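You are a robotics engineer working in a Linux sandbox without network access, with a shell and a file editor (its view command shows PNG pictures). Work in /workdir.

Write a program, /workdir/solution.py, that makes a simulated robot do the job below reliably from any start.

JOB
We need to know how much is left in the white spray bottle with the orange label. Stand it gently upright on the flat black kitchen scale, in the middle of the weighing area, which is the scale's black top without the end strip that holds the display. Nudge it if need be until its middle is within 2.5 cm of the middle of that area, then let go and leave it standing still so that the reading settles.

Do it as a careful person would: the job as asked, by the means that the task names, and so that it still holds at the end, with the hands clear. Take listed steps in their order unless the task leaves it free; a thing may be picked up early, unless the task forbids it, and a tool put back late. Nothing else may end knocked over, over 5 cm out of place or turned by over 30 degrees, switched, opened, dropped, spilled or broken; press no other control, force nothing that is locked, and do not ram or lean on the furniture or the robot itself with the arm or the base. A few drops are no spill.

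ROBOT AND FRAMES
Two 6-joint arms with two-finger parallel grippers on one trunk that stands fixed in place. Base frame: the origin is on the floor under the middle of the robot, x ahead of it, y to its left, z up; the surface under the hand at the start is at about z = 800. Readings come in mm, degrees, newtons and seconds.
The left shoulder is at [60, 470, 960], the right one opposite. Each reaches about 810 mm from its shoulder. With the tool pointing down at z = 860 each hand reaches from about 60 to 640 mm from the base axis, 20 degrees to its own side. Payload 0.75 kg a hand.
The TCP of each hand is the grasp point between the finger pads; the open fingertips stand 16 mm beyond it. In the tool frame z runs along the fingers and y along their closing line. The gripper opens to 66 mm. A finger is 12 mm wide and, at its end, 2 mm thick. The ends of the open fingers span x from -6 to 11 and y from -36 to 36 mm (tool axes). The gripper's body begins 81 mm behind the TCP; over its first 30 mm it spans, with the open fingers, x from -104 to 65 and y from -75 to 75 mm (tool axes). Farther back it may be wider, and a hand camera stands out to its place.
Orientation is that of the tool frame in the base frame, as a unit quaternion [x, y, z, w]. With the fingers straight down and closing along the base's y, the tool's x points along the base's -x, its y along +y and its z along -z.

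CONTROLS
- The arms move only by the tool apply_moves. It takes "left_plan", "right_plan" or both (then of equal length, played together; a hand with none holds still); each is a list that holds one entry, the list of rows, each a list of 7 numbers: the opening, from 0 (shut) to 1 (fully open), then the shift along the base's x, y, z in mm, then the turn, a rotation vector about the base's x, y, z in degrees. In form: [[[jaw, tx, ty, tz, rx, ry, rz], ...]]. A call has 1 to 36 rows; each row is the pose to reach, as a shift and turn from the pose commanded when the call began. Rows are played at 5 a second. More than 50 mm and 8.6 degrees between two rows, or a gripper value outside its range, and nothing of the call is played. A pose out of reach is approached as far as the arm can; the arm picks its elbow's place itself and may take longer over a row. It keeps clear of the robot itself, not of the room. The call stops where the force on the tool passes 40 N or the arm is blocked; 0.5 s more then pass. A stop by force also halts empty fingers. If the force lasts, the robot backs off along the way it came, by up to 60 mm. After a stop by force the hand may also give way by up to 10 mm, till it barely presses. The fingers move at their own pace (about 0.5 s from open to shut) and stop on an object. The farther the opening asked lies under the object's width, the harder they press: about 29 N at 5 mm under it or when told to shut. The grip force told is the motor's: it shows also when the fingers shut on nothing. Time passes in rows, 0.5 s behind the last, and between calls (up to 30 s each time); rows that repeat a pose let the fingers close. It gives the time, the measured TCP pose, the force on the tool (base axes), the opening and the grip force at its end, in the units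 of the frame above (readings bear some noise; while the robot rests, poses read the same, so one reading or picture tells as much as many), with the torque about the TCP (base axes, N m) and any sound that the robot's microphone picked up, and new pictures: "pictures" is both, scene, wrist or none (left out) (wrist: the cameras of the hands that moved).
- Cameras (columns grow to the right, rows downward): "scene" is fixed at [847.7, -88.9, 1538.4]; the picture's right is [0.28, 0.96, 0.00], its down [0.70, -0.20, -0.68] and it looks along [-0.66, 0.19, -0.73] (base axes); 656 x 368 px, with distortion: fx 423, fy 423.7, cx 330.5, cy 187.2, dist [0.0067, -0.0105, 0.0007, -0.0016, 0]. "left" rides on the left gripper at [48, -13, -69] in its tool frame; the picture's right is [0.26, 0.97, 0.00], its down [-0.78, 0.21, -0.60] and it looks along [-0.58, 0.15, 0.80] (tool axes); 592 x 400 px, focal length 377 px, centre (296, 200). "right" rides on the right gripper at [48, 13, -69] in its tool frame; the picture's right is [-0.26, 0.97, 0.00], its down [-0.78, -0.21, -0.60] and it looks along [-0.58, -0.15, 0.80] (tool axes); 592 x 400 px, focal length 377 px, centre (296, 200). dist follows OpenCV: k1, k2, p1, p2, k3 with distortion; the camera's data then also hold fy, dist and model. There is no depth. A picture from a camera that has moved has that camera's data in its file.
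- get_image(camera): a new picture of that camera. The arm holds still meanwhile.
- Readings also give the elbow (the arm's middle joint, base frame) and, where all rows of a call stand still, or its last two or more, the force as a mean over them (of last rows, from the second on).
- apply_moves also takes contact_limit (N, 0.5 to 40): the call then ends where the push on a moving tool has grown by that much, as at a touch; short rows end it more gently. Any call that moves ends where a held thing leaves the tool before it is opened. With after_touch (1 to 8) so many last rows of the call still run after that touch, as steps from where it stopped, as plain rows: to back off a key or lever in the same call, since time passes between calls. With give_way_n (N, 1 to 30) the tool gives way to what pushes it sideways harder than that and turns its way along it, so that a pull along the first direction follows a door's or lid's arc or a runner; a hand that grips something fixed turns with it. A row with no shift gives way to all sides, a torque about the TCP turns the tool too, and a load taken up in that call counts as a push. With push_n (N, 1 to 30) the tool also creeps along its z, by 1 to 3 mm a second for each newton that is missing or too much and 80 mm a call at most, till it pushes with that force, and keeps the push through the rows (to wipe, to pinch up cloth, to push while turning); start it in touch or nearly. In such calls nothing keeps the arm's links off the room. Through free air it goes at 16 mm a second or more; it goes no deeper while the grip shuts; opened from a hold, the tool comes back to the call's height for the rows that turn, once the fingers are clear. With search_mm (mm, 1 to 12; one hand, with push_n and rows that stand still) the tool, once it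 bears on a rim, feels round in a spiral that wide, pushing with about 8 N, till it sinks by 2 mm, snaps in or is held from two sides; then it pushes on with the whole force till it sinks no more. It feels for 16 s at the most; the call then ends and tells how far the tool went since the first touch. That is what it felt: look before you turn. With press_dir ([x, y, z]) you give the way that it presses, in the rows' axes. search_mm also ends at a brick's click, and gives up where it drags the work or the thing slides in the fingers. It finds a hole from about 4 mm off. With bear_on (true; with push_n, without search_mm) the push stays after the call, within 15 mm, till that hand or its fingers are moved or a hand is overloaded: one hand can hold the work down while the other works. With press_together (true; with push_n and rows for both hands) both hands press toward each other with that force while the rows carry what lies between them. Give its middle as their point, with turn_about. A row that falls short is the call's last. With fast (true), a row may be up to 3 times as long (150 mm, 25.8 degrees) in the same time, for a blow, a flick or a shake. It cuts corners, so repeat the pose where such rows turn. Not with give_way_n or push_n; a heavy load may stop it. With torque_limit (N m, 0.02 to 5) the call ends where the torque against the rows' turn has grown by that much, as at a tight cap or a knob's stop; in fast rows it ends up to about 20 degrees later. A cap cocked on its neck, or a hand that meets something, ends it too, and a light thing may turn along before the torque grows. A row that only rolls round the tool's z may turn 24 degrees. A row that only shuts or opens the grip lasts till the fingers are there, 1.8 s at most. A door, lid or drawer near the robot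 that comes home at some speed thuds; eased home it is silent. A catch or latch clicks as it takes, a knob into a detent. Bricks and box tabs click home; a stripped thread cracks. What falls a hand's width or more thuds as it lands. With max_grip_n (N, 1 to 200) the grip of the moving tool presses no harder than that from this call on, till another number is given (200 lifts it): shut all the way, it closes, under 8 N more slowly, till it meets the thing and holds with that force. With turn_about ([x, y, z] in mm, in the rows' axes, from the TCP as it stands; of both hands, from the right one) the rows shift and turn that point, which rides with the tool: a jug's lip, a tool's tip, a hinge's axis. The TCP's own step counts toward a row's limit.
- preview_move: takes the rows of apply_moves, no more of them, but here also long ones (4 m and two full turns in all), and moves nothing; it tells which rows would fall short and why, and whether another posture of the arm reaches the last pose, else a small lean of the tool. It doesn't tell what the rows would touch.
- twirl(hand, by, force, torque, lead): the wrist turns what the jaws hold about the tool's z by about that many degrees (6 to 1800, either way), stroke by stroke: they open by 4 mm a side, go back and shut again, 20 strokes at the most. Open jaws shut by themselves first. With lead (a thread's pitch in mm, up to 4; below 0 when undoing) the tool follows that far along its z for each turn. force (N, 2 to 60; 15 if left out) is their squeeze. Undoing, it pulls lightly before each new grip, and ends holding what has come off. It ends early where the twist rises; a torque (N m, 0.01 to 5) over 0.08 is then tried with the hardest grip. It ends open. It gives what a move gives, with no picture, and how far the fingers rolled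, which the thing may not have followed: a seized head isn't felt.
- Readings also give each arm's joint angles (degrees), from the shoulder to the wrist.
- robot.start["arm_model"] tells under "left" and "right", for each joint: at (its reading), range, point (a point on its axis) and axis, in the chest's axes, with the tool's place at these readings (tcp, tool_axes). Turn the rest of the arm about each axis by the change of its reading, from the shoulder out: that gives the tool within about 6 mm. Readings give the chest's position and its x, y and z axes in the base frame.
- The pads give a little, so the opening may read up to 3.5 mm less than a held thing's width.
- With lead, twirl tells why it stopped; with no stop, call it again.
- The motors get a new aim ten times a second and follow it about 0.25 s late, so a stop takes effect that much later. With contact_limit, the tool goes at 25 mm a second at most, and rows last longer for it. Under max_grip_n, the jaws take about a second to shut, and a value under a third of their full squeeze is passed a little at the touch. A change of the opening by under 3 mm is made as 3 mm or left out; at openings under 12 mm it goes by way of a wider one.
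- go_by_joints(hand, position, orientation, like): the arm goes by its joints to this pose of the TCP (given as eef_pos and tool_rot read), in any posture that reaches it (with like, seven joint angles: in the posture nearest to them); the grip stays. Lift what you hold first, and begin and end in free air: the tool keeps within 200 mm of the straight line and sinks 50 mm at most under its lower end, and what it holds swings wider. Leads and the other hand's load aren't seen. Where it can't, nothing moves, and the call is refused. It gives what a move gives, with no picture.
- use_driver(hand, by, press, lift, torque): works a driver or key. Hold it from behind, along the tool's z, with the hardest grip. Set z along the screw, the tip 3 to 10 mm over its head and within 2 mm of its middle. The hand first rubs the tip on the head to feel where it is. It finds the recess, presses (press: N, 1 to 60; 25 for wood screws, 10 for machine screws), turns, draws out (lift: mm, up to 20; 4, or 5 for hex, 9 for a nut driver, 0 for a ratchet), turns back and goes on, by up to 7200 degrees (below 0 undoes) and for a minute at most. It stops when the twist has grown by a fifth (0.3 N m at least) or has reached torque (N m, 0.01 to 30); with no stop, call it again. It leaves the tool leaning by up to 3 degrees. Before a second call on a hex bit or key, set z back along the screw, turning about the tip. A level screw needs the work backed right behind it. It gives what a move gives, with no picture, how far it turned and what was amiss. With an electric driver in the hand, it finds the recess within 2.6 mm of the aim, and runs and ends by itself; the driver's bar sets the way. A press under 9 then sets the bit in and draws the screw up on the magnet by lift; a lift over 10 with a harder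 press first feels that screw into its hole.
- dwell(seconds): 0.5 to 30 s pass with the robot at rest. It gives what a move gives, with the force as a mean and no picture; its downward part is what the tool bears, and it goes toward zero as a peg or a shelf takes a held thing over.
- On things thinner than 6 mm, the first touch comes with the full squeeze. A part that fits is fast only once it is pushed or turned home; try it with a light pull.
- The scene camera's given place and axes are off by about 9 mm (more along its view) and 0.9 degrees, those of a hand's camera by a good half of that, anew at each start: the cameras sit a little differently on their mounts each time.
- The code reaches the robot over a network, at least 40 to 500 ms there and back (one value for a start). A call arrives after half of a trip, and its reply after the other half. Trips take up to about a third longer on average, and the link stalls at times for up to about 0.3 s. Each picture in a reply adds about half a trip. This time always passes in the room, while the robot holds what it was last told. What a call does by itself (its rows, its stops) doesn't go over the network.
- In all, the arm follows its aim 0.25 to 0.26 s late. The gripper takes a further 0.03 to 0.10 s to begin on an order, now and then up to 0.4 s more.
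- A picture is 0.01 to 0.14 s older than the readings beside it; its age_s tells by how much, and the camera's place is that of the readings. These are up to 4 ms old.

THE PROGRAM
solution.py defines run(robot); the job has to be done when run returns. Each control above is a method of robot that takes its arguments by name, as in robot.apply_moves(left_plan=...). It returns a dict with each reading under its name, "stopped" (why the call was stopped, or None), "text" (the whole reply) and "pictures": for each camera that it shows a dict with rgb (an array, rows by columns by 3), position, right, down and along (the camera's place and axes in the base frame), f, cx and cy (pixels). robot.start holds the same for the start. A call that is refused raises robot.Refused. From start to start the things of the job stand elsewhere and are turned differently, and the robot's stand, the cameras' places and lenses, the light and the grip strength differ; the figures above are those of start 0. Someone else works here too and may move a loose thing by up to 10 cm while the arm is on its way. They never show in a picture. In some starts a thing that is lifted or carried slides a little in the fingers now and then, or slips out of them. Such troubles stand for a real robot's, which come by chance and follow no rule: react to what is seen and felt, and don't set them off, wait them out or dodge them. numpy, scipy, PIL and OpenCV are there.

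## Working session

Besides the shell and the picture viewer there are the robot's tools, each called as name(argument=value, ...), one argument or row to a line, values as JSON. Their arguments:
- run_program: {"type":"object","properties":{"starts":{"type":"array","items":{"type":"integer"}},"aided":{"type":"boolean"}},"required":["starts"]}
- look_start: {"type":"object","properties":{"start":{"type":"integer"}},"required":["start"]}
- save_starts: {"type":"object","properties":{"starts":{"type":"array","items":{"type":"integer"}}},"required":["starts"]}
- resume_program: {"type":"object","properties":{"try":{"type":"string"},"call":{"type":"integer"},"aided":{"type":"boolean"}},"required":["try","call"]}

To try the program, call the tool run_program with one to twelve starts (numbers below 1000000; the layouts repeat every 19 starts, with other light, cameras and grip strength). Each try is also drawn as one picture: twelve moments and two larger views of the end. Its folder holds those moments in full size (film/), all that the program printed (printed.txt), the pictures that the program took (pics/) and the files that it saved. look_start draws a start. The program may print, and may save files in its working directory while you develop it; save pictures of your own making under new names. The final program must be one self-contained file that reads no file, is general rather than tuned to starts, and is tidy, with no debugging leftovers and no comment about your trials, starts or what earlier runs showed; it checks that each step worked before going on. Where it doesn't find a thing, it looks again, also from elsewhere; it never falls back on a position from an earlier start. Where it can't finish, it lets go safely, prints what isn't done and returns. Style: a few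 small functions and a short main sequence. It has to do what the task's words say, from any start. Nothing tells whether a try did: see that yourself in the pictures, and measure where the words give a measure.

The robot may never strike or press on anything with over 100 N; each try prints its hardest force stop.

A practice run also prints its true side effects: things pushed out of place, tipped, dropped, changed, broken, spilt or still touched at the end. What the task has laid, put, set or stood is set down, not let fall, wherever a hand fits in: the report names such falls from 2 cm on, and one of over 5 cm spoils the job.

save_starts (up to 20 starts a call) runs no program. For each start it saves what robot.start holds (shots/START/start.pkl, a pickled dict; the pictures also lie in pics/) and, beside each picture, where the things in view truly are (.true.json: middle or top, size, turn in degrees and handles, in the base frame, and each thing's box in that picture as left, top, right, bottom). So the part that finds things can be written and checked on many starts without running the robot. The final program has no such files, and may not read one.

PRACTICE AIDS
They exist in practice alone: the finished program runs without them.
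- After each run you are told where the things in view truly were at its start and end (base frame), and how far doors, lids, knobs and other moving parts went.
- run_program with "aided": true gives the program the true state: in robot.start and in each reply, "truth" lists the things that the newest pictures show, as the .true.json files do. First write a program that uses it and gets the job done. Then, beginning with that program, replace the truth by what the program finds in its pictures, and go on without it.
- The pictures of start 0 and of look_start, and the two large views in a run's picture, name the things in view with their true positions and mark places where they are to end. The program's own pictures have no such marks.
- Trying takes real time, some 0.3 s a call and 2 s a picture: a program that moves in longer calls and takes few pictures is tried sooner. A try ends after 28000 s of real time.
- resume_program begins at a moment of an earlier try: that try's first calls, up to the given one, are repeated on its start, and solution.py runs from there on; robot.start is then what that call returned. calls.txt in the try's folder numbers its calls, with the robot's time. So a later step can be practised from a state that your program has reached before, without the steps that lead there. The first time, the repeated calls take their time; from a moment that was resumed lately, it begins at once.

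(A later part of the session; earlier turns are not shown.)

View /workdir/dev/m0.png

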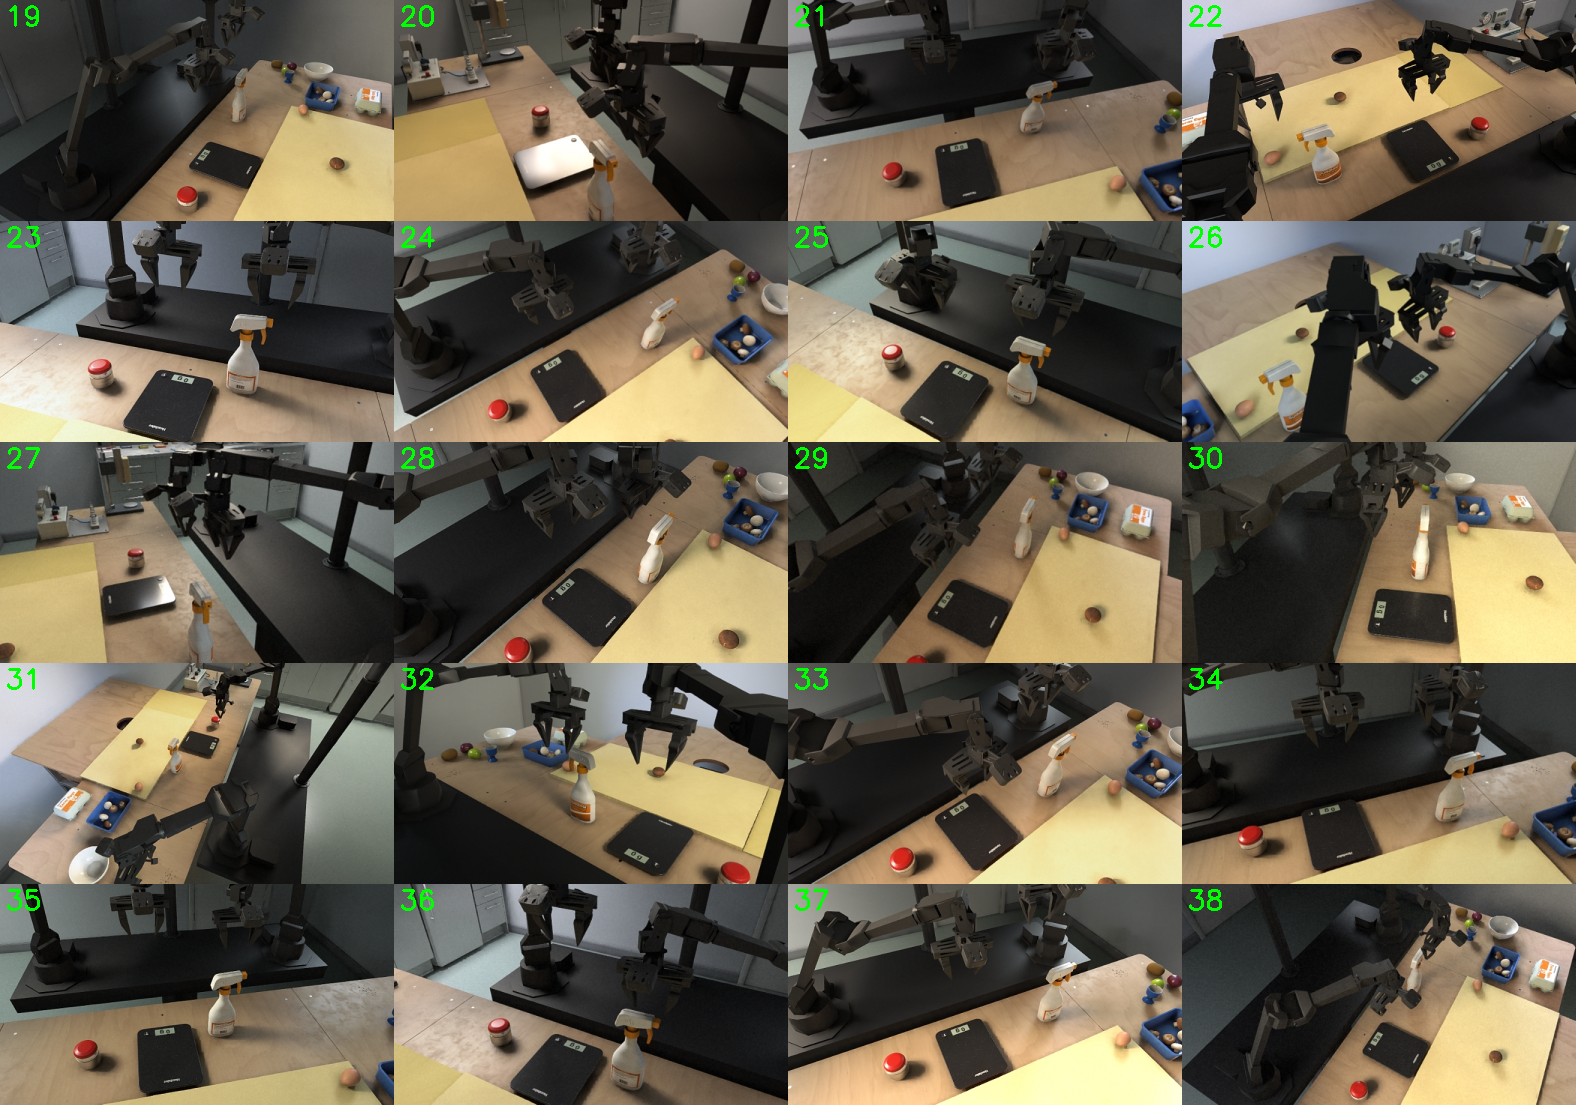

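```bash
cd /workdir; cat > dev/kin.py <<'E'
import pickle,json,numpy as np
from scipy.spatial.transform import Rotation as R
from scipy.optimize import least_squares
def load(i): return pickle.load(open(f'/workdir/shots/{i}/start.pkl','rb'))
def truth(i,c='scene'): return {x['name']:x for x in json.load(open(f'/workdir/shots/{i}/pics/000_{c}.true.json'))['things']}
def fk(m,q):
    p=np.array(m['tcp'],float); A=np.array(m['tool_axes']).T
    for j in range(6,-1,-1):
        r=R.from_rotvec(np.array(m['axis'][j])*np.radians(q[j]-m['at'][j]))
        p=r.apply(p-m['point'][j])+m['point'][j]; A=r.as_matrix()@A
    return p+[0,0,960],A
def tool(heading,pitch,camup=False):
    h,p=np.radians([heading,pitch])
    z=np.array([np.cos(h)*np.cos(p),np.sin(h)*np.cos(p),-np.sin(p)])
    y=np.array([-np.sin(h),np.cos(h),0])*(-1 if camup else 1)
    return np.column_stack([np.cross(y,z),y,z])
def ik(m,p,A,q0):
    idx=[0,1,3,4,5,6]
    def f(x):
        q=np.zeros(7);q[idx]=x
        pp,AA=fk(m,q)
        return np.r_[pp-p,200*R.from_matrix(AA@A.T).as_rotvec()]
    rg=np.array(m['range'])[idx]
    r=least_squares(f,np.clip(np.array(q0)[idx],rg[:,0]+1,rg[:,1]-1),bounds=(rg[:,0],rg[:,1]))
    q=np.zeros(7);q[idx]=r.x
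    return q,np.linalg.norm(r.fun)
E
cat > dev/k1.py <<'E'
from kin import *
np.set_printoptions(precision=0,suppress=True,linewidth=200)
m=load(0)['arm_model']['left']
P=np.array(m['point']);print(np.linalg.norm(P[3]-P[1]),np.linalg.norm(P[5]-P[3]),np.linalg.norm(m['tcp']-P[5]))
for z,pitch in [(1005,30),(950,20)]:
  print(z,pitch)
  for i in [0,3,4,6,7,8,10,16,17,18]:
    t=truth(i);b=np.array(t['alcohol spray bottle']['centre']);g=np.array(t['kitchen scale pan']['top'])
    b[2]=z;g[2]=z+35
    hg=np.degrees(np.arctan2(g[1]-470,g[0]-60))
    out=[]
    for up in (False,True):
        q0=[45,0,0,90,-120,40,-60 if up else 120]
        q1,e1=ik(m,b,tool(-90,pitch,up),q0)
        q2,e2=ik(m,g,tool(hg-20,pitch,up),q1)
        out+=[q1,round(e1),q2,round(e2),'|']
    print(i,*out)
E
cd dev; python3 k1.py
```

```text
305.85673116673433 300.019032729592 199.71452125471495
1005 30
0 [  16.   -6.    0.  128. -110.  -62.   67.] 0 [  51.   34.    0.   62. -137.  -34.  128.] 0 | [  16.   -6.    0.  128. -110.  -62. -113.] 0 [  51.   34.    0.   62. -136.  -34.  -52.] 0 |
3 [   4.   -2.    0.  124. -115.  -72.   64.] 0 [  54.   17.    0.   91. -121.  -28.  110.] 0 | [   4.   -2.    0.  124. -114.  -72. -117.] 0 [  54.   17.    0.   91. -121.  -28.  -70.] 0 |
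4 [  50.    8.    0.  110. -102.  -35.   82.] 0 [  53.   49.    0.   37. -146.  -43.  140.] 0 | [  50.    8.    0.  110. -102.  -35.  -98.] 0 [  53.   49.    0.   37. -146.  -43.  -40.] 0 |
6 [ 49.  -3.   0. 125. -98. -35.  76.] 0 [  54.   33.    0.   64. -136.  -34.  127.] 0 | [  49.   -3.    0.  125.  -98.  -35. -104.] 0 [  54.   33.    0.   64. -136.  -34.  -53.] 0 |
7 [   3.   24.    0.   86. -118.  -77.   73.] 0 [  48.   42.    0.   48. -142.  -39.  135.] 0 | [   3.   24.    0.   86. -118.  -77. -107.] 0 [  48.   42.    0.   48. -142.  -39.  -45.] 0 |
8 [  12.    4.    0.  116. -112.  -66.   68.] 0 [  45.   52.    0.   30. -148.  -45.  143.] 0 | [  12.    4.    0.  116. -112.  -66. -112.] 0 [  45.   52.    0.   30. -148.  -45.  -38.] 0 |
10 [   2.   16.    0.   99. -117.  -76.   69.] 0 [  47.   27.    0.   75. -130.  -31.  120.] 0 | [   2.   16.    0.   99. -117.  -77. -111.] 0 [  47.   27.    0.   75. -130.  -31.  -60.] 0 |
16 [  30.   17.    0.   97. -110.  -53.   81.] 0 [  46.   50.    0.   34. -147.  -44.  141.] 0 | [  30.   17.    0.   97. -110.  -53.  -99.] 0 [  46.   50.    0.   34. -147.  -44.  -39.] 0 |
17 [  50.   16.    0.  100. -107.  -35.   88.] 0 [  58.   62.    0.   11. -152.  -52.  149.] 5 | [  50.   16.    0.  100. -107.  -35.  -92.] 0 [  58.   62.    0.   11. -152.  -52.  -31.] 5 |
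18 [   3.   -6.    0.  128. -115.  -72.   63.] 0 [  50.   21.    0.   85. -125.  -29.  114.] 0 | [   3.   -6.    0.  128. -115.  -72. -117.] 0 [  50.   21.    0.   85. -125.  -29.  -66.] 0 |
950 20
0 [ 13.   6.   0. 136. -93. -66.  42.] 0 [ 50.  36.   0.  76. -90. -26.  80.] 0 | [  13.    6.    0.  136.  -93.  -67. -138.] 0 [  50.   36.    0.   76.  -90.  -26. -100.] 0 |
3 [   1.   10.    0.  130. -102.  -74.   43.] 0 [ 53.  21.   0. 102. -70. -29.  57.] 0 | [   1.   10.    0.  130. -102.  -74. -137.] 0 [  53.   21.    0.  102.  -70.  -29. -123.] 0 |
4 [ 49.  17.   0. 118. -67. -42.  44.] 0 [  52.   46.    0.   57. -108.  -26.  100.] 0 | [  49.   17.    0.  118.  -67.  -42. -136.] 0 [  52.   46.    0.   57. -108.  -26.  -80.] 0 |
6 [ 47.   7.   0. 133. -64. -46.  38.] 0 [ 53.  36.   0.  77. -89. -26.  79.] 0 | [  47.    7.    0.  133.  -64.  -46. -142.] 0 [  53.   36.    0.   77.  -89.  -26. -101.] 0 |
7 [   1.   31.    0.   92. -106.  -78.   58.] 0 [  47.   42.    0.   65. -101.  -26.   92.] 0 | [   1.   32.    0.   92. -106.  -78. -122.] 0 [  47.   42.    0.   65. -100.  -26.  -88.] 0 |
8 [  9.  14.   0. 122. -98. -69.  47.] 0 [  45.   48.    0.   54. -111.  -27.  103.] 0 | [   9.   14.    0.  122.  -98.  -69. -133.] 0 [  45.   48.    0.   54. -111.  -27.  -77.] 0 |
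10 [  -0.   25.    0.  104. -106.  -78.   53.] 0 [ 46.  30.   0.  87. -81. -26.  69.] 0 | [  -0.   25.    0.  104. -106.  -78. -127.] 0 [  46.   30.    0.   87.  -80.  -26. -111.] 0 |
16 [ 29.  24.   0. 105. -89. -55.  55.] 0 [  45.   47.    0.   56. -109.  -27.  102.] 0 | [  29.   24.    0.  105.  -88.  -56. -125.] 0 [  45.   47.    0.   56. -109.  -27.  -79.] 0 |
17 [ 49.  23.   0. 108. -72. -40.  50.] 0 [  57.   53.    0.   45. -118.  -28.  112.] 0 | [  49.   23.    0.  108.  -72.  -40. -130.] 0 [  57.   53.    0.   45. -118.  -28.  -68.] 0 |
18 [   0.    7.    0.  134. -103.  -74.   41.] 0 [ 49.  25.   0.  96. -74. -28.  61.] 0 | [   0.    7.    0.  134. -103.  -75. -139.] 0 [  49.   25.    0.   96.  -74.  -28. -119.] 0 |
```

```bash
cd /workdir; cat > solution.py <<'E'
import pickle
import numpy as np
from scipy.spatial.transform import Rotation as R
LOG=[]
def tool(heading,pitch,camup=True):
    h,p=np.radians([heading,pitch])
    z=np.array([np.cos(h)*np.cos(p),np.sin(h)*np.cos(p),-np.sin(p)])
    y=np.array([-np.sin(h),np.cos(h),0])*(-1 if camup else 1)
    return R.from_matrix(np.column_stack([np.cross(y,z),y,z]))
class Rig:
    def __init__(s,robot):
        s.r=robot; s.now=robot.start; s.jaw={'left':1,'right':1}; LOG.append(('start',s.now))
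    def note(s,tag,hand):
        LOG.append((tag,s.now)); n=s.now
        print(tag,n['time_s'],n[hand+'_eef_pos'],'F',n[hand+'_force'],'open',n[hand+'_opening'],n[hand+'_grasp_force'],n[hand+'_joint angles'],n['stopped'])
        for t in n.get('truth') or []:
            if t['name'] in('alcohol spray bottle',): print('      ',t['centre'],t['yaw'],t['tilt'],t['foot_top_z'])
    def move(s,hand,p,rot=None,step=25,tag='move',**kw):
        d=np.array(p)-s.now[hand+'_eef_pos']
        w=np.zeros(3) if rot is None else (rot*R.from_quat(s.now[hand+'_tool_rot']).inv()).as_rotvec(degrees=True)
        n=int(min(34,max(1,np.ceil(np.linalg.norm(d)/step),np.ceil(np.linalg.norm(w)/7))))
        rows=[[s.jaw[hand],*(d*min(1,k/n)),*(w*min(1,k/n))] for k in range(1,n+3)]
        s.now=s.r.apply_moves(**{hand+'_plan':[rows]},**kw); s.note(tag,hand)
    def joints(s,hand,p,rot,like=None):
        kw={'like':like} if like else {}
        s.now=s.r.go_by_joints(hand=hand,position=list(map(float,p)),orientation=list(rot.as_quat()),**kw); s.note('joints',hand)
def run(robot):
    try: main(robot)
    finally: pickle.dump(LOG,open('log.pkl','wb'))
def main(robot):
    g=Rig(robot)
    T={t['name']:t for t in robot.start['truth']}
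    b=np.array(T['alcohol spray bottle']['centre']); goal=np.array(T['kitchen scale pan']['top'])
    for h in('left','right'):
        p=np.array(g.now[h+'_eef_pos']);p[2]=1160
        g.move(h,p,pictures='wrist')
    print(g.now['text'])
    g.joints('left',[b[0],b[1]+130,1160],tool(-90,20),[10,0,0,120,-100,-60,-120])
    g.joints('right',[300,-200,1160],tool(75,20),[50,0,0,120,-100,-60,-120])
    for hd,pt,dist,z in[(75,20,300,1050),(60,0,200,980),(90,0,200,980),(40,0,200,980),(20,0,180,980)]:
        u=np.array([np.cos(np.radians(hd)),np.sin(np.radians(hd)),0])
        p=b-u*dist;p[2]=z
        g.move('right',p,tool(hd,pt),pictures='wrist')
    g.move('right',[goal[0]-40,goal[1]-180,1020],tool(80,20),pictures='both')
    g.move('left',[b[0],b[1]+130,1050],tool(-90,20),pictures='both')
    g.move('left',[b[0],b[1]+80,1035],tool(-90,20),pictures='both')
    g.move('left',[b[0],b[1],1060],tool(-90,20),pictures='both')
    g.move('left',[b[0],b[1],1008],tool(-90,20),step=10,pictures='both')
    g.jaw['left']=0
    g.move('left',g.now['left_eef_pos'],pictures='both',tag='grip')
    g.move('left',[b[0],b[1],1050],step=10,pictures='both')
    g.move('left',[goal[0],goal[1],1050],tool(-78,20),step=15,pictures='both')
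    for k in range(6):
        g.move('left',np.array(g.now['left_eef_pos'])-[0,0,7],step=4,pictures='scene' if k<5 else 'both',tag='down')
    g.now=robot.get_image(camera='right');LOG.append(('img',g.now));print(g.now.keys())
    g.now=robot.dwell(seconds=.5)
    g.jaw['left']=1
    g.move('left',g.now['left_eef_pos'],pictures='both',tag='open')
    g.move('left',np.array(g.now['left_eef_pos'])-tool(-78,30).apply([0,0,130]),pictures='both')
E
```

```text
(no output)
```

run_program(
  starts=[0],
  aided=true,
)

```text
start 0: the program ran to its end; ended at 59 s after 27 calls; force stops 0; side effects: none; picture: runs/003_start0/film.png
truly, at the start (base frame, mm): alcohol spray bottle middle [330.0, 220.0, 912.0], turned -90.0 degrees; kitchen scale pan top [422.0, -100.0, 818.0], turned -90.0 degrees; alcohol spray bottle trigger middle [330.0, 251.0, 980.0], turned to -0.0 degrees (shut 0.0, open 20.0); kitchen scale middle [404.0, -100.0, 809.0], turned -90.0 degrees; kitchen scale tare button middle [318.0, -155.0, 819.0], slid to -0.0 (shut 0.0, open 2.0); dial middle [374.0, -320.0, 848.0], turned to 0.0 degrees (shut 0.0, open 355.0); kitchen timer middle [374.0, -320.0, 817.0], turned -90.0 degrees; egg middle [582.0, 357.0, 834.0], turned -167.0 degrees
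truly, at the end (base frame, mm): alcohol spray bottle middle [330.0, 218.0, 912.0], turned -80.0 degrees; kitchen scale pan top [422.0, -100.0, 818.0], turned -90.0 degrees; dial middle [374.0, -320.0, 848.0], turned to 0.0 degrees (shut 0.0, open 355.0); kitchen timer middle [374.0, -320.0, 817.0], turned -90.0 degrees; kitchen scale tare button middle [318.0, -155.0, 819.0], slid to -0.0 (shut 0.0, open 2.0); alcohol spray bottle trigger middle [325.0, 248.0, 980.0], turned to -0.0 degrees (shut 0.0, open 20.0); kitchen scale middle [404.0, -100.0, 809.0], turned -90.0 degrees; large foam sheet middle [732.0, 47.0, 807.0], turned -90.0 degrees
truly, parts that move: alcohol spray bottle trigger turns from 0 (shut) to 20 (open) degrees: -0 at the start, -0 to -0 on the way, -0 at the end; kitchen scale tare button slides from 0 (shut) to 2 (open) mm: -0 at the start, -0 to -0 on the way, -0 at the end; dial turns from 0 (shut) to 355 (open) degrees: 0 at the start, 0 to 0 on the way, 0 at the end
330.0, 220.0, 912.0] -90.0 0 [800.0, 1025.0]
move 29.7 [330.8, 302.2, 1034.1] F [2.7, 3.5, 6.4] open 66.0 0.1 [-4.0, -7.7, 0.0, 130.2, -109.6, -82.4, -122.5] None
       [330.0, 220.0, 912.0] -90.0 0 [800.0, 1025.0]
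move 31.7 [329.4, 218.7, 1045.7] F [0.4, 1.8, -8.7] open 66.0 0.0 [13.2, -7.6, 0.0, 127.7, -102.1, -69.5, -113.3] None
       [330.0, 220.0, 912.0] -90.0 0 [800.0, 1025.0]
move 33.7 [330.4, 218.6, 1020.9] F [1.8, -0.2, 6.0] open 66.0 0.0 [13.2, -5.0, 0.0, 130.9, -98.7, -67.9, -124.1] None
       [330.0, 220.0, 912.0] -90.0 0 [800.0, 1025.0]
grip 35.7 [331.9, 218.6, 1024.1] F [-0.5, -0.5, 6.8] open 0.0 23.3 [13.1, -5.2, 0.0, 131.1, -97.5, -68.0, -124.5] None
       [342.0, 220.0, 914.0] -82.0 6 [799.0, 1029.0]
move 37.5 [328.0, 220.5, 1033.3] F [-1.1, -2.4, -9.7] open 0.0 22.4 [13.0, -6.8, 0.0, 129.7, -100.7, -68.8, -118.5] None
       [334.0, 218.0, 913.0] -82.0 2 [800.0, 1026.0]
move 43.2 [422.1, -97.1, 1053.9] F [-12.7, 17.3, -1.6] open 0.0 23.2 [50.2, 31.3, 0.0, 70.5, -111.7, -27.1, -78.1] None
       [330.0, 218.0, 912.0] -80.0 0 [800.0, 1025.0]
down 44.8 [423.3, -98.8, 1051.0] F [-2.3, 4.2, 3.3] open 0.0 23.0 [50.2, 31.8, 0.0, 70.5, -110.0, -26.8, -80.0] None
       [330.0, 218.0, 912.0] -80.0 0 [800.0, 1025.0]
down 46.4 [423.9, -99.9, 1046.8] F [2.9, -4.1, 4.6] open 0.0 22.8 [50.3, 32.3, 0.0, 70.8, -107.7, -26.4, -82.4] None
       [330.0, 218.0, 912.0] -80.0 0 [800.0, 1025.0]
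down 47.9 [423.1, -100.1, 1040.8] F [2.0, -2.9, 5.6] open 0.0 22.3 [50.3, 32.6, 0.0, 71.4, -105.7, -26.4, -84.5] None
       [330.0, 218.0, 912.0] -80.0 0 [800.0, 1025.0]
down 49.4 [422.9, -100.0, 1033.0] F [3.3, -2.5, 5.5] open 0.0 22.7 [50.3, 33.0, 0.0, 72.3, -103.4, -26.0, -87.1] None
       [330.0, 218.0, 912.0] -80.0 0 [800.0, 1025.0]
down 50.9 [423.2, -100.3, 1025.9] F [3.7, -2.9, 5.7] open 0.0 22.7 [50.3, 33.5, 0.0, 72.9, -101.3, -25.8, -89.5] None
       [330.0, 218.0, 912.0] -80.0 0 [800.0, 1025.0]
down 52.4 [422.7, -99.9, 1019.1] F [3.1, -2.5, 5.5] open 0.0 22.6 [50.3, 33.8, 0.0, 73.6, -98.9, -25.7, -92.1] None
       [330.0, 218.0, 912.0] -80.0 0 [800.0, 1025.0]
dict_keys(['stopped', 'text', 'taken', 'truth', 'pictures'])
open 56.0 [422.5, -99.7, 1017.3] F [-0.2, 1.1, 0.1] open 66.0 0.1 [50.3, 33.9, 0.0, 73.7, -99.4, -25.7, -91.5] None
       [330.0, 218.0, 912.0] -80.0 0 [800.0, 1025.0]
move 58.3 [402.4, 5.2, 1064.9] F [12.9, -13.9, -2.6] open 66.0 0.1 [43.2, 14.0, 0.0, 95.4, -98.9, -31.9, -94.5] None
       [330.0, 218.0, 912.0] -80.0 0 [800.0, 1025.0]
```

View /workdir/runs/003_start0/film.png

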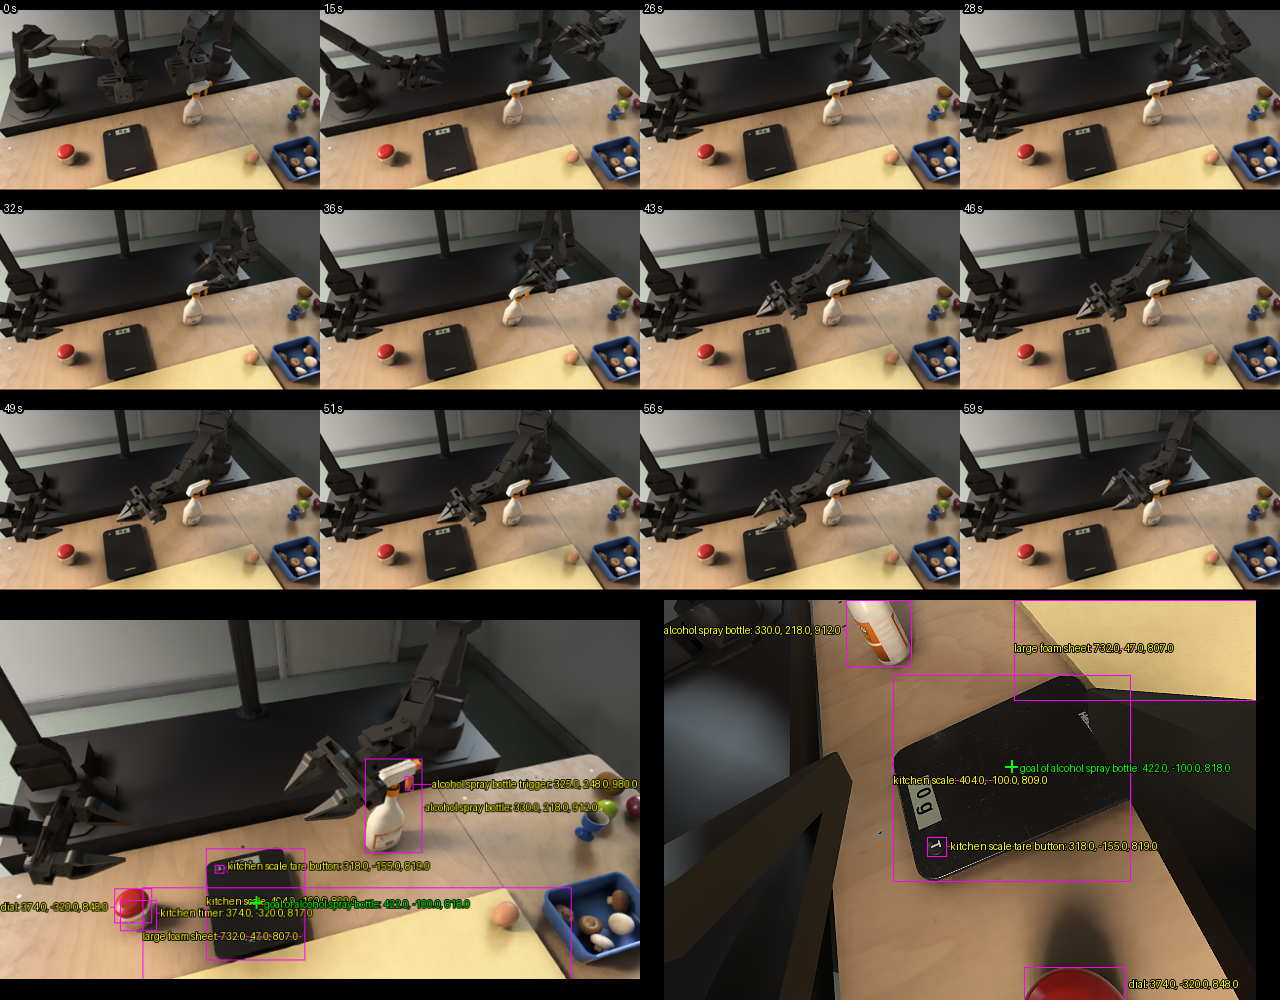

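```bash
cd /workdir; ls runs/003_start0 runs/003_start0/film; ls runs/003_start0/pics | grep png | tr '\n' ' '; grep -v '^       ' runs/003_start0/printed.txt | head -36; head -c 600 runs/003_start0/calls.txt
```

```text
runs/003_start0:
calls.txt
film
film.png
log.pkl
pics
printed.txt
solution.py

runs/003_start0/film:
00_0s.png
01_15s.png
02_26s.png
03_28s.png
04_32s.png
05_36s.png
06_43s.png
07_46s.png
08_49s.png
09_51s.png
10_56s.png
11_59s.png
000_left.png 000_right.png 000_scene.png 001_left.png 002_right.png 006_right.png 008_right.png 009_right.png 010_right.png 012_right.png 013_right.png 013_scene.png 014_left.png 014_scene.png 015_left.png 015_scene.png 016_left.png 016_scene.png 017_left.png 017_scene.png 018_left.png 018_scene.png 019_left.png 019_scene.png 020_left.png 020_scene.png 021_scene.png 022_scene.png 023_scene.png 024_scene.png 025_scene.png 026_left.png 026_scene.png 027_right.png 029_left.png 029_scene.png 030_left.png 030_scene.png move 2.0 [317.1, 158.7, 1162.6] F [-13.7, 18.8, -19.6] open 66.0 0.0 [50.4, 14.5, 0.0, 50.5, 0.0, 115.3, 50.3] None
move 3.6 [348.1, -62.5, 1102.2] F [-3.8, -3.7, -1.0] open 66.0 0.2 [54.8, 41.2, 0.0, 17.6, -0.1, 121.2, 54.3] None
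time_s: 3.6
left_eef_pos: [317.1, 158.5, 1162.9]
left_tool_rot: [0.001, 1.0, 0.002, -0.002]
left_force: [-12.6, 15.1, -15.9]
left_ft_torque: [-0.33, -0.15, -0.06]
left_opening: 66.0
left_grasp_force: 0.0
left_joint angles: [50.5, 14.6, 0.0, 50.4, 0.0, 115.4, 50.3]
left_elbow: [144.9, 367.0, 1234.9]
right_eef_pos: [348.1, -62.5, 1102.2]
right_tool_rot: [-0.003, 1.0, 0.0, 0.001]
right_force: [-3.8, -3.7, -1.0]
right_ft_torque: [0.04, -0.13, 0.01]
right_opening: 66.0
right_grasp_force: 0.2
right_joint angles: [54.8, 41.2, 0.0, 17.6, -0.1, 121.2, 54.3]
right_elbow: [199.9, -271.8, 1147.2]
right hand out of reach, approached as far as the arm can: row 4 (row 4: the arm is stretched; short by 22.0 mm and 0.0 degrees)
right joints allow a turn about the tool's z of: [120.0, -230.0]
chest position: [-0.1, 0.1, 960.0]
chest axes: [[1.0, 0.0, 0.0], [0.0, 1.0, 0.0], [0.0, 0.0, 1.0]]
joints 8.7 [335.7, 350.5, 1153.5] F [14.3, 0.9, 2.6] open 66.0 0.2 [-13.8, -13.4, 0.0, 111.9, -112.1, -100.3, -101.4] None
joints 13.0 [304.2, -197.7, 1152.8] F [8.3, 7.4, 3.3] open 66.0 0.2 [25.0, -26.7, 0.0, 122.7, -111.8, -50.8, -79.7] None
move 15.5 [248.3, -71.9, 1056.1] F [1.3, -1.5, 3.6] open 66.0 0.0 [57.3, -12.5, 0.0, 131.0, -64.2, -18.3, -124.0] None
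move 16.8 [242.2, -30.1, 1023.9] F [-0.5, -3.3, 5.6] open 66.0 0.2 [66.1, -1.4, 0.0, 131.5, -7.3, -27.4, -175.6] None
move 19.0 [328.3, 21.2, 976.3] F [-8.5, -7.2, 4.5] open 66.0 0.1 [47.3, 27.7, 0.0, 109.4, -51.9, -59.6, -146.8] None
move 20.7 [274.5, 49.3, 964.6] F [5.9, 10.8, -10.1] open 66.0 0.1 [65.5, 24.9, 0.0, 117.6, -7.4, -51.5, -175.3] None
move 21.6 [274.5, 49.1, 964.3] F [4.4, 7.2, -10.2] open 66.0 0.2 [65.5, 24.8, 0.0, 117.6, -7.4, -51.1, -175.2] None
move 25.7 [379.1, -279.4, 1033.3] F [-4.3, 2.7, -4.7] open 66.0 0.1 [0.7, -4.1, 0.0, 128.2, -99.6, -71.4, -119.7] None
move 27.9 [325.3, 349.5, 1057.7] F [1.8, 0.4, 7.0] open 66.0 0.1 [-14.3, -9.8, 0.0, 127.5, -114.2, -92.4, -122.1] None
move 29.7 [330.8, 302.2, 1034.1] F [2.7, 3.5, 6.4] open 66.0 0.1 [-4.0, -7.7, 0.0, 130.2, -109.6, -82.4, -122.5] None
move 31.7 [329.4, 218.7, 1045.7] F [0.4, 1.8, -8.7] open 66.0 0.0 [13.2, -7.6, 0.0, 127.7, -102.1, -69.5, -113.3] None
move 33.7 [330.4, 218.6, 1020.9] F [1.8, -0.2, 6.0] open 66.0 0.0 [13.2, -5.0, 0.0, 130.9, -98.7, -67.9, -124.1] None
grip 35.7 [331.9, 218.6, 1024.1] F [-0.5, -0.5, 6.8] open 0.0 23.3 [13.1, -5.2, 0.0, 131.1, -97.5, -68.0, -124.5] None
1 2.0 s apply_moves
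2 3.6 s apply_moves
3 8.7 s go_by_joints
4 13.0 s go_by_joints
5 15.5 s apply_moves
6 16.8 s apply_moves
7 19.0 s apply_moves
8 20.7 s apply_moves
9 21.6 s apply_moves
10 25.7 s apply_moves
11 27.9 s apply_moves
12 29.7 s apply_moves
13 31.7 s apply_moves
14 33.7 s apply_moves
15 35.7 s apply_moves
16 37.5 s apply_moves
17 43.2 s apply_moves
18 44.8 s apply_moves
19 46.4 s apply_moves
20 47.9 s apply_moves
21 49.4 s apply_moves
22 50.9 s apply_moves
23 52.4 s apply_moves
24 52.7 s get_image
25 53.9 s dwell
26 56.0 s apply_moves
27 58.3 s apply_moves
```

```bash
cd /workdir; cat > dev/mont.py <<'E'
import sys,cv2,numpy as np
def mont(ims,cols,out,scale=1,labels=None):
    h=max(i.shape[0] for i in ims);w=max(i.shape[1] for i in ims)
    o=[]
    for k,i in enumerate(ims):
        i=cv2.copyMakeBorder(i,0,h-i.shape[0],0,w-i.shape[1],0)
        i=cv2.resize(i,None,fx=scale,fy=scale,interpolation=cv2.INTER_AREA if scale<1 else cv2.INTER_CUBIC)
        if labels: cv2.putText(i,str(labels[k]),(3,15),0,0.5,(0,255,0),1)
        o.append(i)
    while len(o)%cols:o.append(o[0]*0)
    cv2.imwrite(out,np.vstack([np.hstack(o[j:j+cols]) for j in range(0,len(o),cols)]))
if __name__=='__main__':
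    d,cols,sc=sys.argv[1],int(sys.argv[2]),float(sys.argv[3])
    mont([cv2.imread(f'{d}/pics/{n}.png') for n in sys.argv[4:]],cols,'/workdir/dev/v.png',sc,sys.argv[4:])
E
python3 dev/mont.py runs/003_start0 3 0.85 006_right 008_right 009_right 010_right 014_left 015_left 016_left 017_left 026_left
```

```text
(no output)
```

View /workdir/dev/v.png

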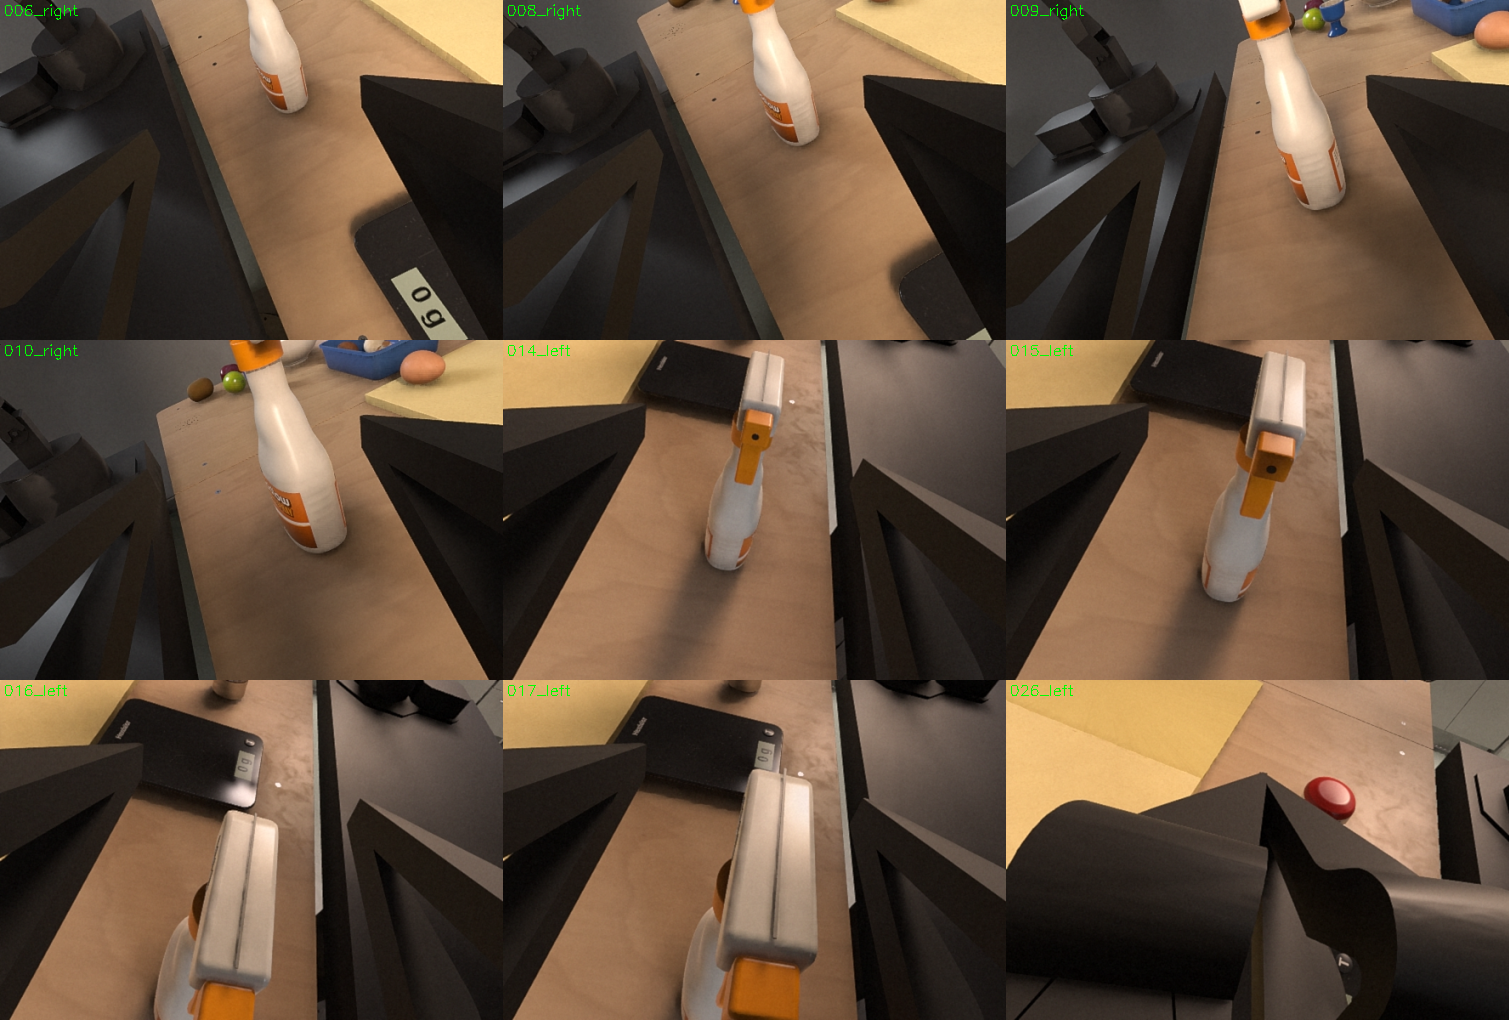

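```bash
cd /workdir/dev; cat > c1.py <<'E'
from kin import *
from mont import mont
import cv2
ims=[]
for i in [2,5,7,13,17,23,29]:
    p=load(i)['pictures']['scene'];t=truth(i)
    a,b=t['alcohol spray bottle']['box'],t['kitchen scale']['box']
    c=(min(a[0],b[0])+max(a[2],b[2]))//2,(min(a[1],b[1])+max(a[3],b[3]))//2
    im=cv2.getRectSubPix(p['rgb'],(340,210),c)
    f=cv2.GaussianBlur(im.astype(np.float32),(0,0),.7)
    r,g,bl=f.transpose(2,0,1)
    w=(r-bl)/(r+bl+10)
    w2=(r-g)/(r+g+10)
    cm=lambda x:cv2.applyColorMap(np.clip(x*255,0,255).astype(np.uint8),cv2.COLORMAP_TURBO)
    ims+=[im[:,:,::-1].copy(),cm(w+.1),cm(w2*2+.1),cm(bl/255)]
mont(ims,4,'v.png',1)
E
python3 c1.py
```

```text
(no output)
```

View /workdir/dev/v.png

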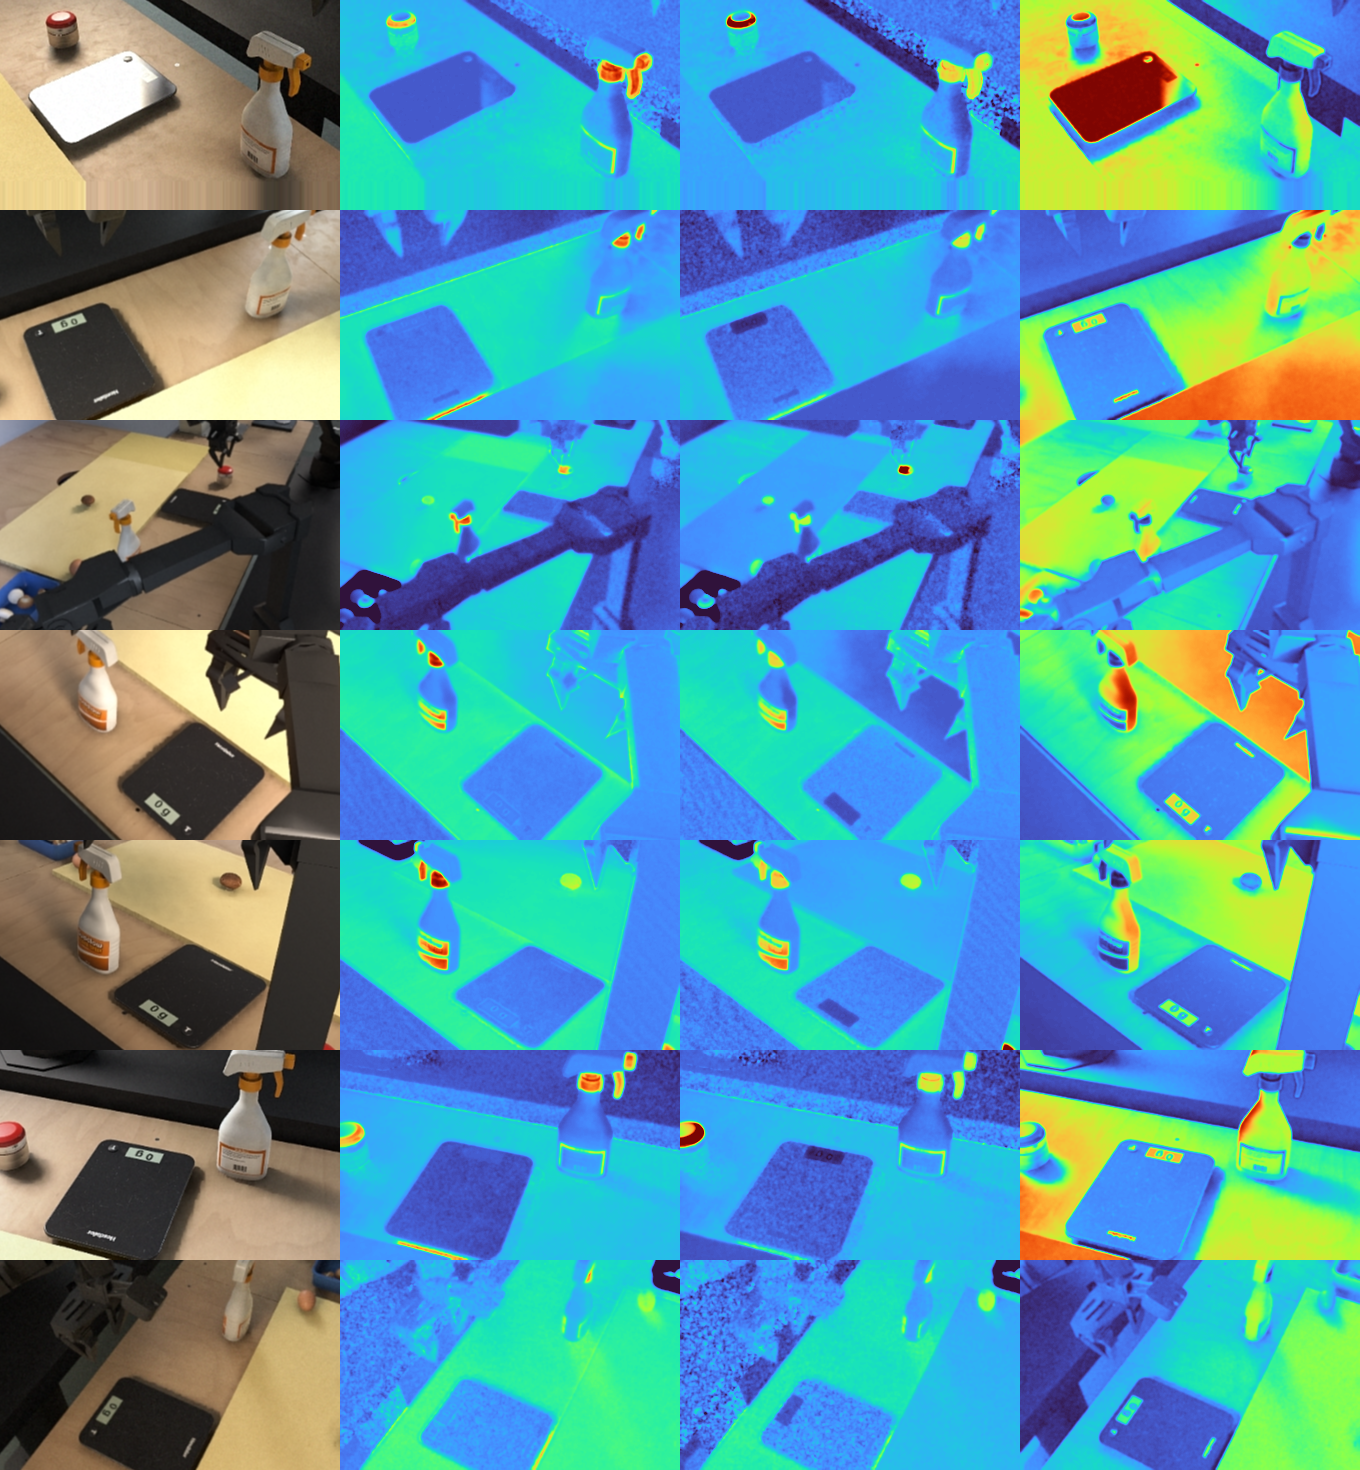

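```bash
cd /workdir; cat > solution.py <<'E'
import pickle
import numpy as np
from scipy.spatial.transform import Rotation as R
LOG=[]
def tool(heading,pitch):
    h,p=np.radians([heading,pitch])
    z=np.array([np.cos(h)*np.cos(p),np.sin(h)*np.cos(p),-np.sin(p)])
    y=np.array([np.sin(h),-np.cos(h),0])
    return R.from_matrix(np.column_stack([np.cross(y,z),y,z]))
class Rig:
    def __init__(s,robot):
        s.r=robot; s.now=robot.start; s.jaw={'left':1,'right':1}; s.T={}; s.out=open('long.txt','w'); s.note('start','left')
    def note(s,tag,hand):
        n=s.now; s.up(n); LOG.append((tag,n,dict(s.T)))
        t=s.T['alcohol spray bottle']
        print(tag,hand[0],n['time_s'],n[hand+'_eef_pos'],'F',n[hand+'_force'],'o',n[hand+'_opening'],n[hand+'_grasp_force'],np.round(n[hand+'_joint angles']).astype(int).tolist(),n['stopped'] or '','B',t['centre'],t['yaw'],t['tilt'],t['foot_top_z'][0],file=s.out,flush=True)
        for l in n['text'].split('\n'):
            if not l.startswith(('time_s','left_','right_','chest')): print('     >>',l,file=s.out)
    def up(s,n):
        for t in n.get('truth') or []: s.T[t['name']]=t
    def look(s,tag,*cams):
        for c in cams:
            n=s.r.get_image(camera=c); s.up(n); LOG.append((tag,{**s.now,**n},dict(s.T)))
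    def shift(s,hand,d,w=np.zeros(3),step=25,tag='move',**kw):
        d=np.array(d,float)
        n=int(min(34,max(1,np.ceil(np.linalg.norm(d)/step),np.ceil(np.linalg.norm(w)/7))))
        rows=[[s.jaw[hand],*(d*min(1,k/n)),*(w*min(1,k/n))] for k in range(1,n+2)]
        s.now=s.r.apply_moves(**{hand+'_plan':[rows]},**kw); s.note(tag,hand)
    def move(s,hand,p,rot,tries=1,**kw):
        for k in range(tries):
            d=np.array(p)-s.now[hand+'_eef_pos']
            w=(rot*R.from_quat(s.now[hand+'_tool_rot']).inv()).as_rotvec(degrees=True)
            if np.linalg.norm(d)<2.5: break
            s.shift(hand,d,w if k==0 else w*.5,**kw)
    def joints(s,hand,p,rot,like):
        s.now=s.r.go_by_joints(hand=hand,position=list(map(float,p)),orientation=list(rot.as_quat()),like=like); s.note('joints',hand)
    def b(s): t=s.T['alcohol spray bottle']; return np.array([*t['centre'][:2],t['foot_top_z'][0]]),t['yaw']
    def g(s): return np.array(s.T['kitchen scale pan']['top'])
def run(robot):
    try: main(robot)
    finally: pickle.dump(LOG,open('log.pkl','wb'))
def main(robot):
    g=Rig(robot)
    for h in('left','right'):
        if g.now[h+'_eef_pos'][2]<1110: g.shift(h,[0,0,1115-g.now[h+'_eef_pos'][2]])
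    g.joints('left',[340,390,1180],tool(-85,15),[0,0,0,110,70,100,70])
    g.joints('right',[370,-370,1170],tool(80,5),[0,0,0,110,70,100,70])
    g.look('survey','scene','left','right')
    for back,z in((130,250),(70,245)):
        b,yaw=g.b()
        g.move('left',b+[0,0,z]-tool(yaw,0).apply([0,0,back]),tool(yaw,25))
        g.look('near%d'%back,'left')
    b,yaw=g.b()
    g.move('left',b+[0,0,255],tool(yaw,25))
    g.look('over','left')
    b,yaw=g.b()
    g.move('left',b+[0,0,209],tool(yaw,25),tries=4,step=10)
    g.look('at','left','right','scene')
    for j in(.5,0):
        g.jaw['left']=j; g.shift('left',[0,0,0],tag='grip')
    g.look('held','left')
    z0=g.now['left_eef_pos'][2]
    g.move('left',[b[0],b[1],z0+36],tool(yaw,25),tries=3,step=8,tag='lift')
    goal=g.g(); hd=np.degrees(np.arctan2(goal[1]-470,goal[0]-60))-20
    g.move('left',[goal[0],goal[1],z0+36],tool(hd,25),tries=3,step=15,tag='carry')
    g.look('hover','left','right','scene')
    if g.now['left_opening']>5:
        k=0
        for _ in range(14):
            g.shift('left',[0,0,-4],step=2,tag='down')
            k+=g.b()[0][2]<=818
            if k>=3: break
    g.look('down','right','scene')
    for j in(.45,1):
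        g.jaw['left']=j; g.shift('left',[0,0,0],tag='open')
    g.shift('left',np.array([0,0,40])-tool(hd,0).apply([0,0,70]),step=12)
    g.look('after','left','right','scene')
E
```

```text
(no output)
```

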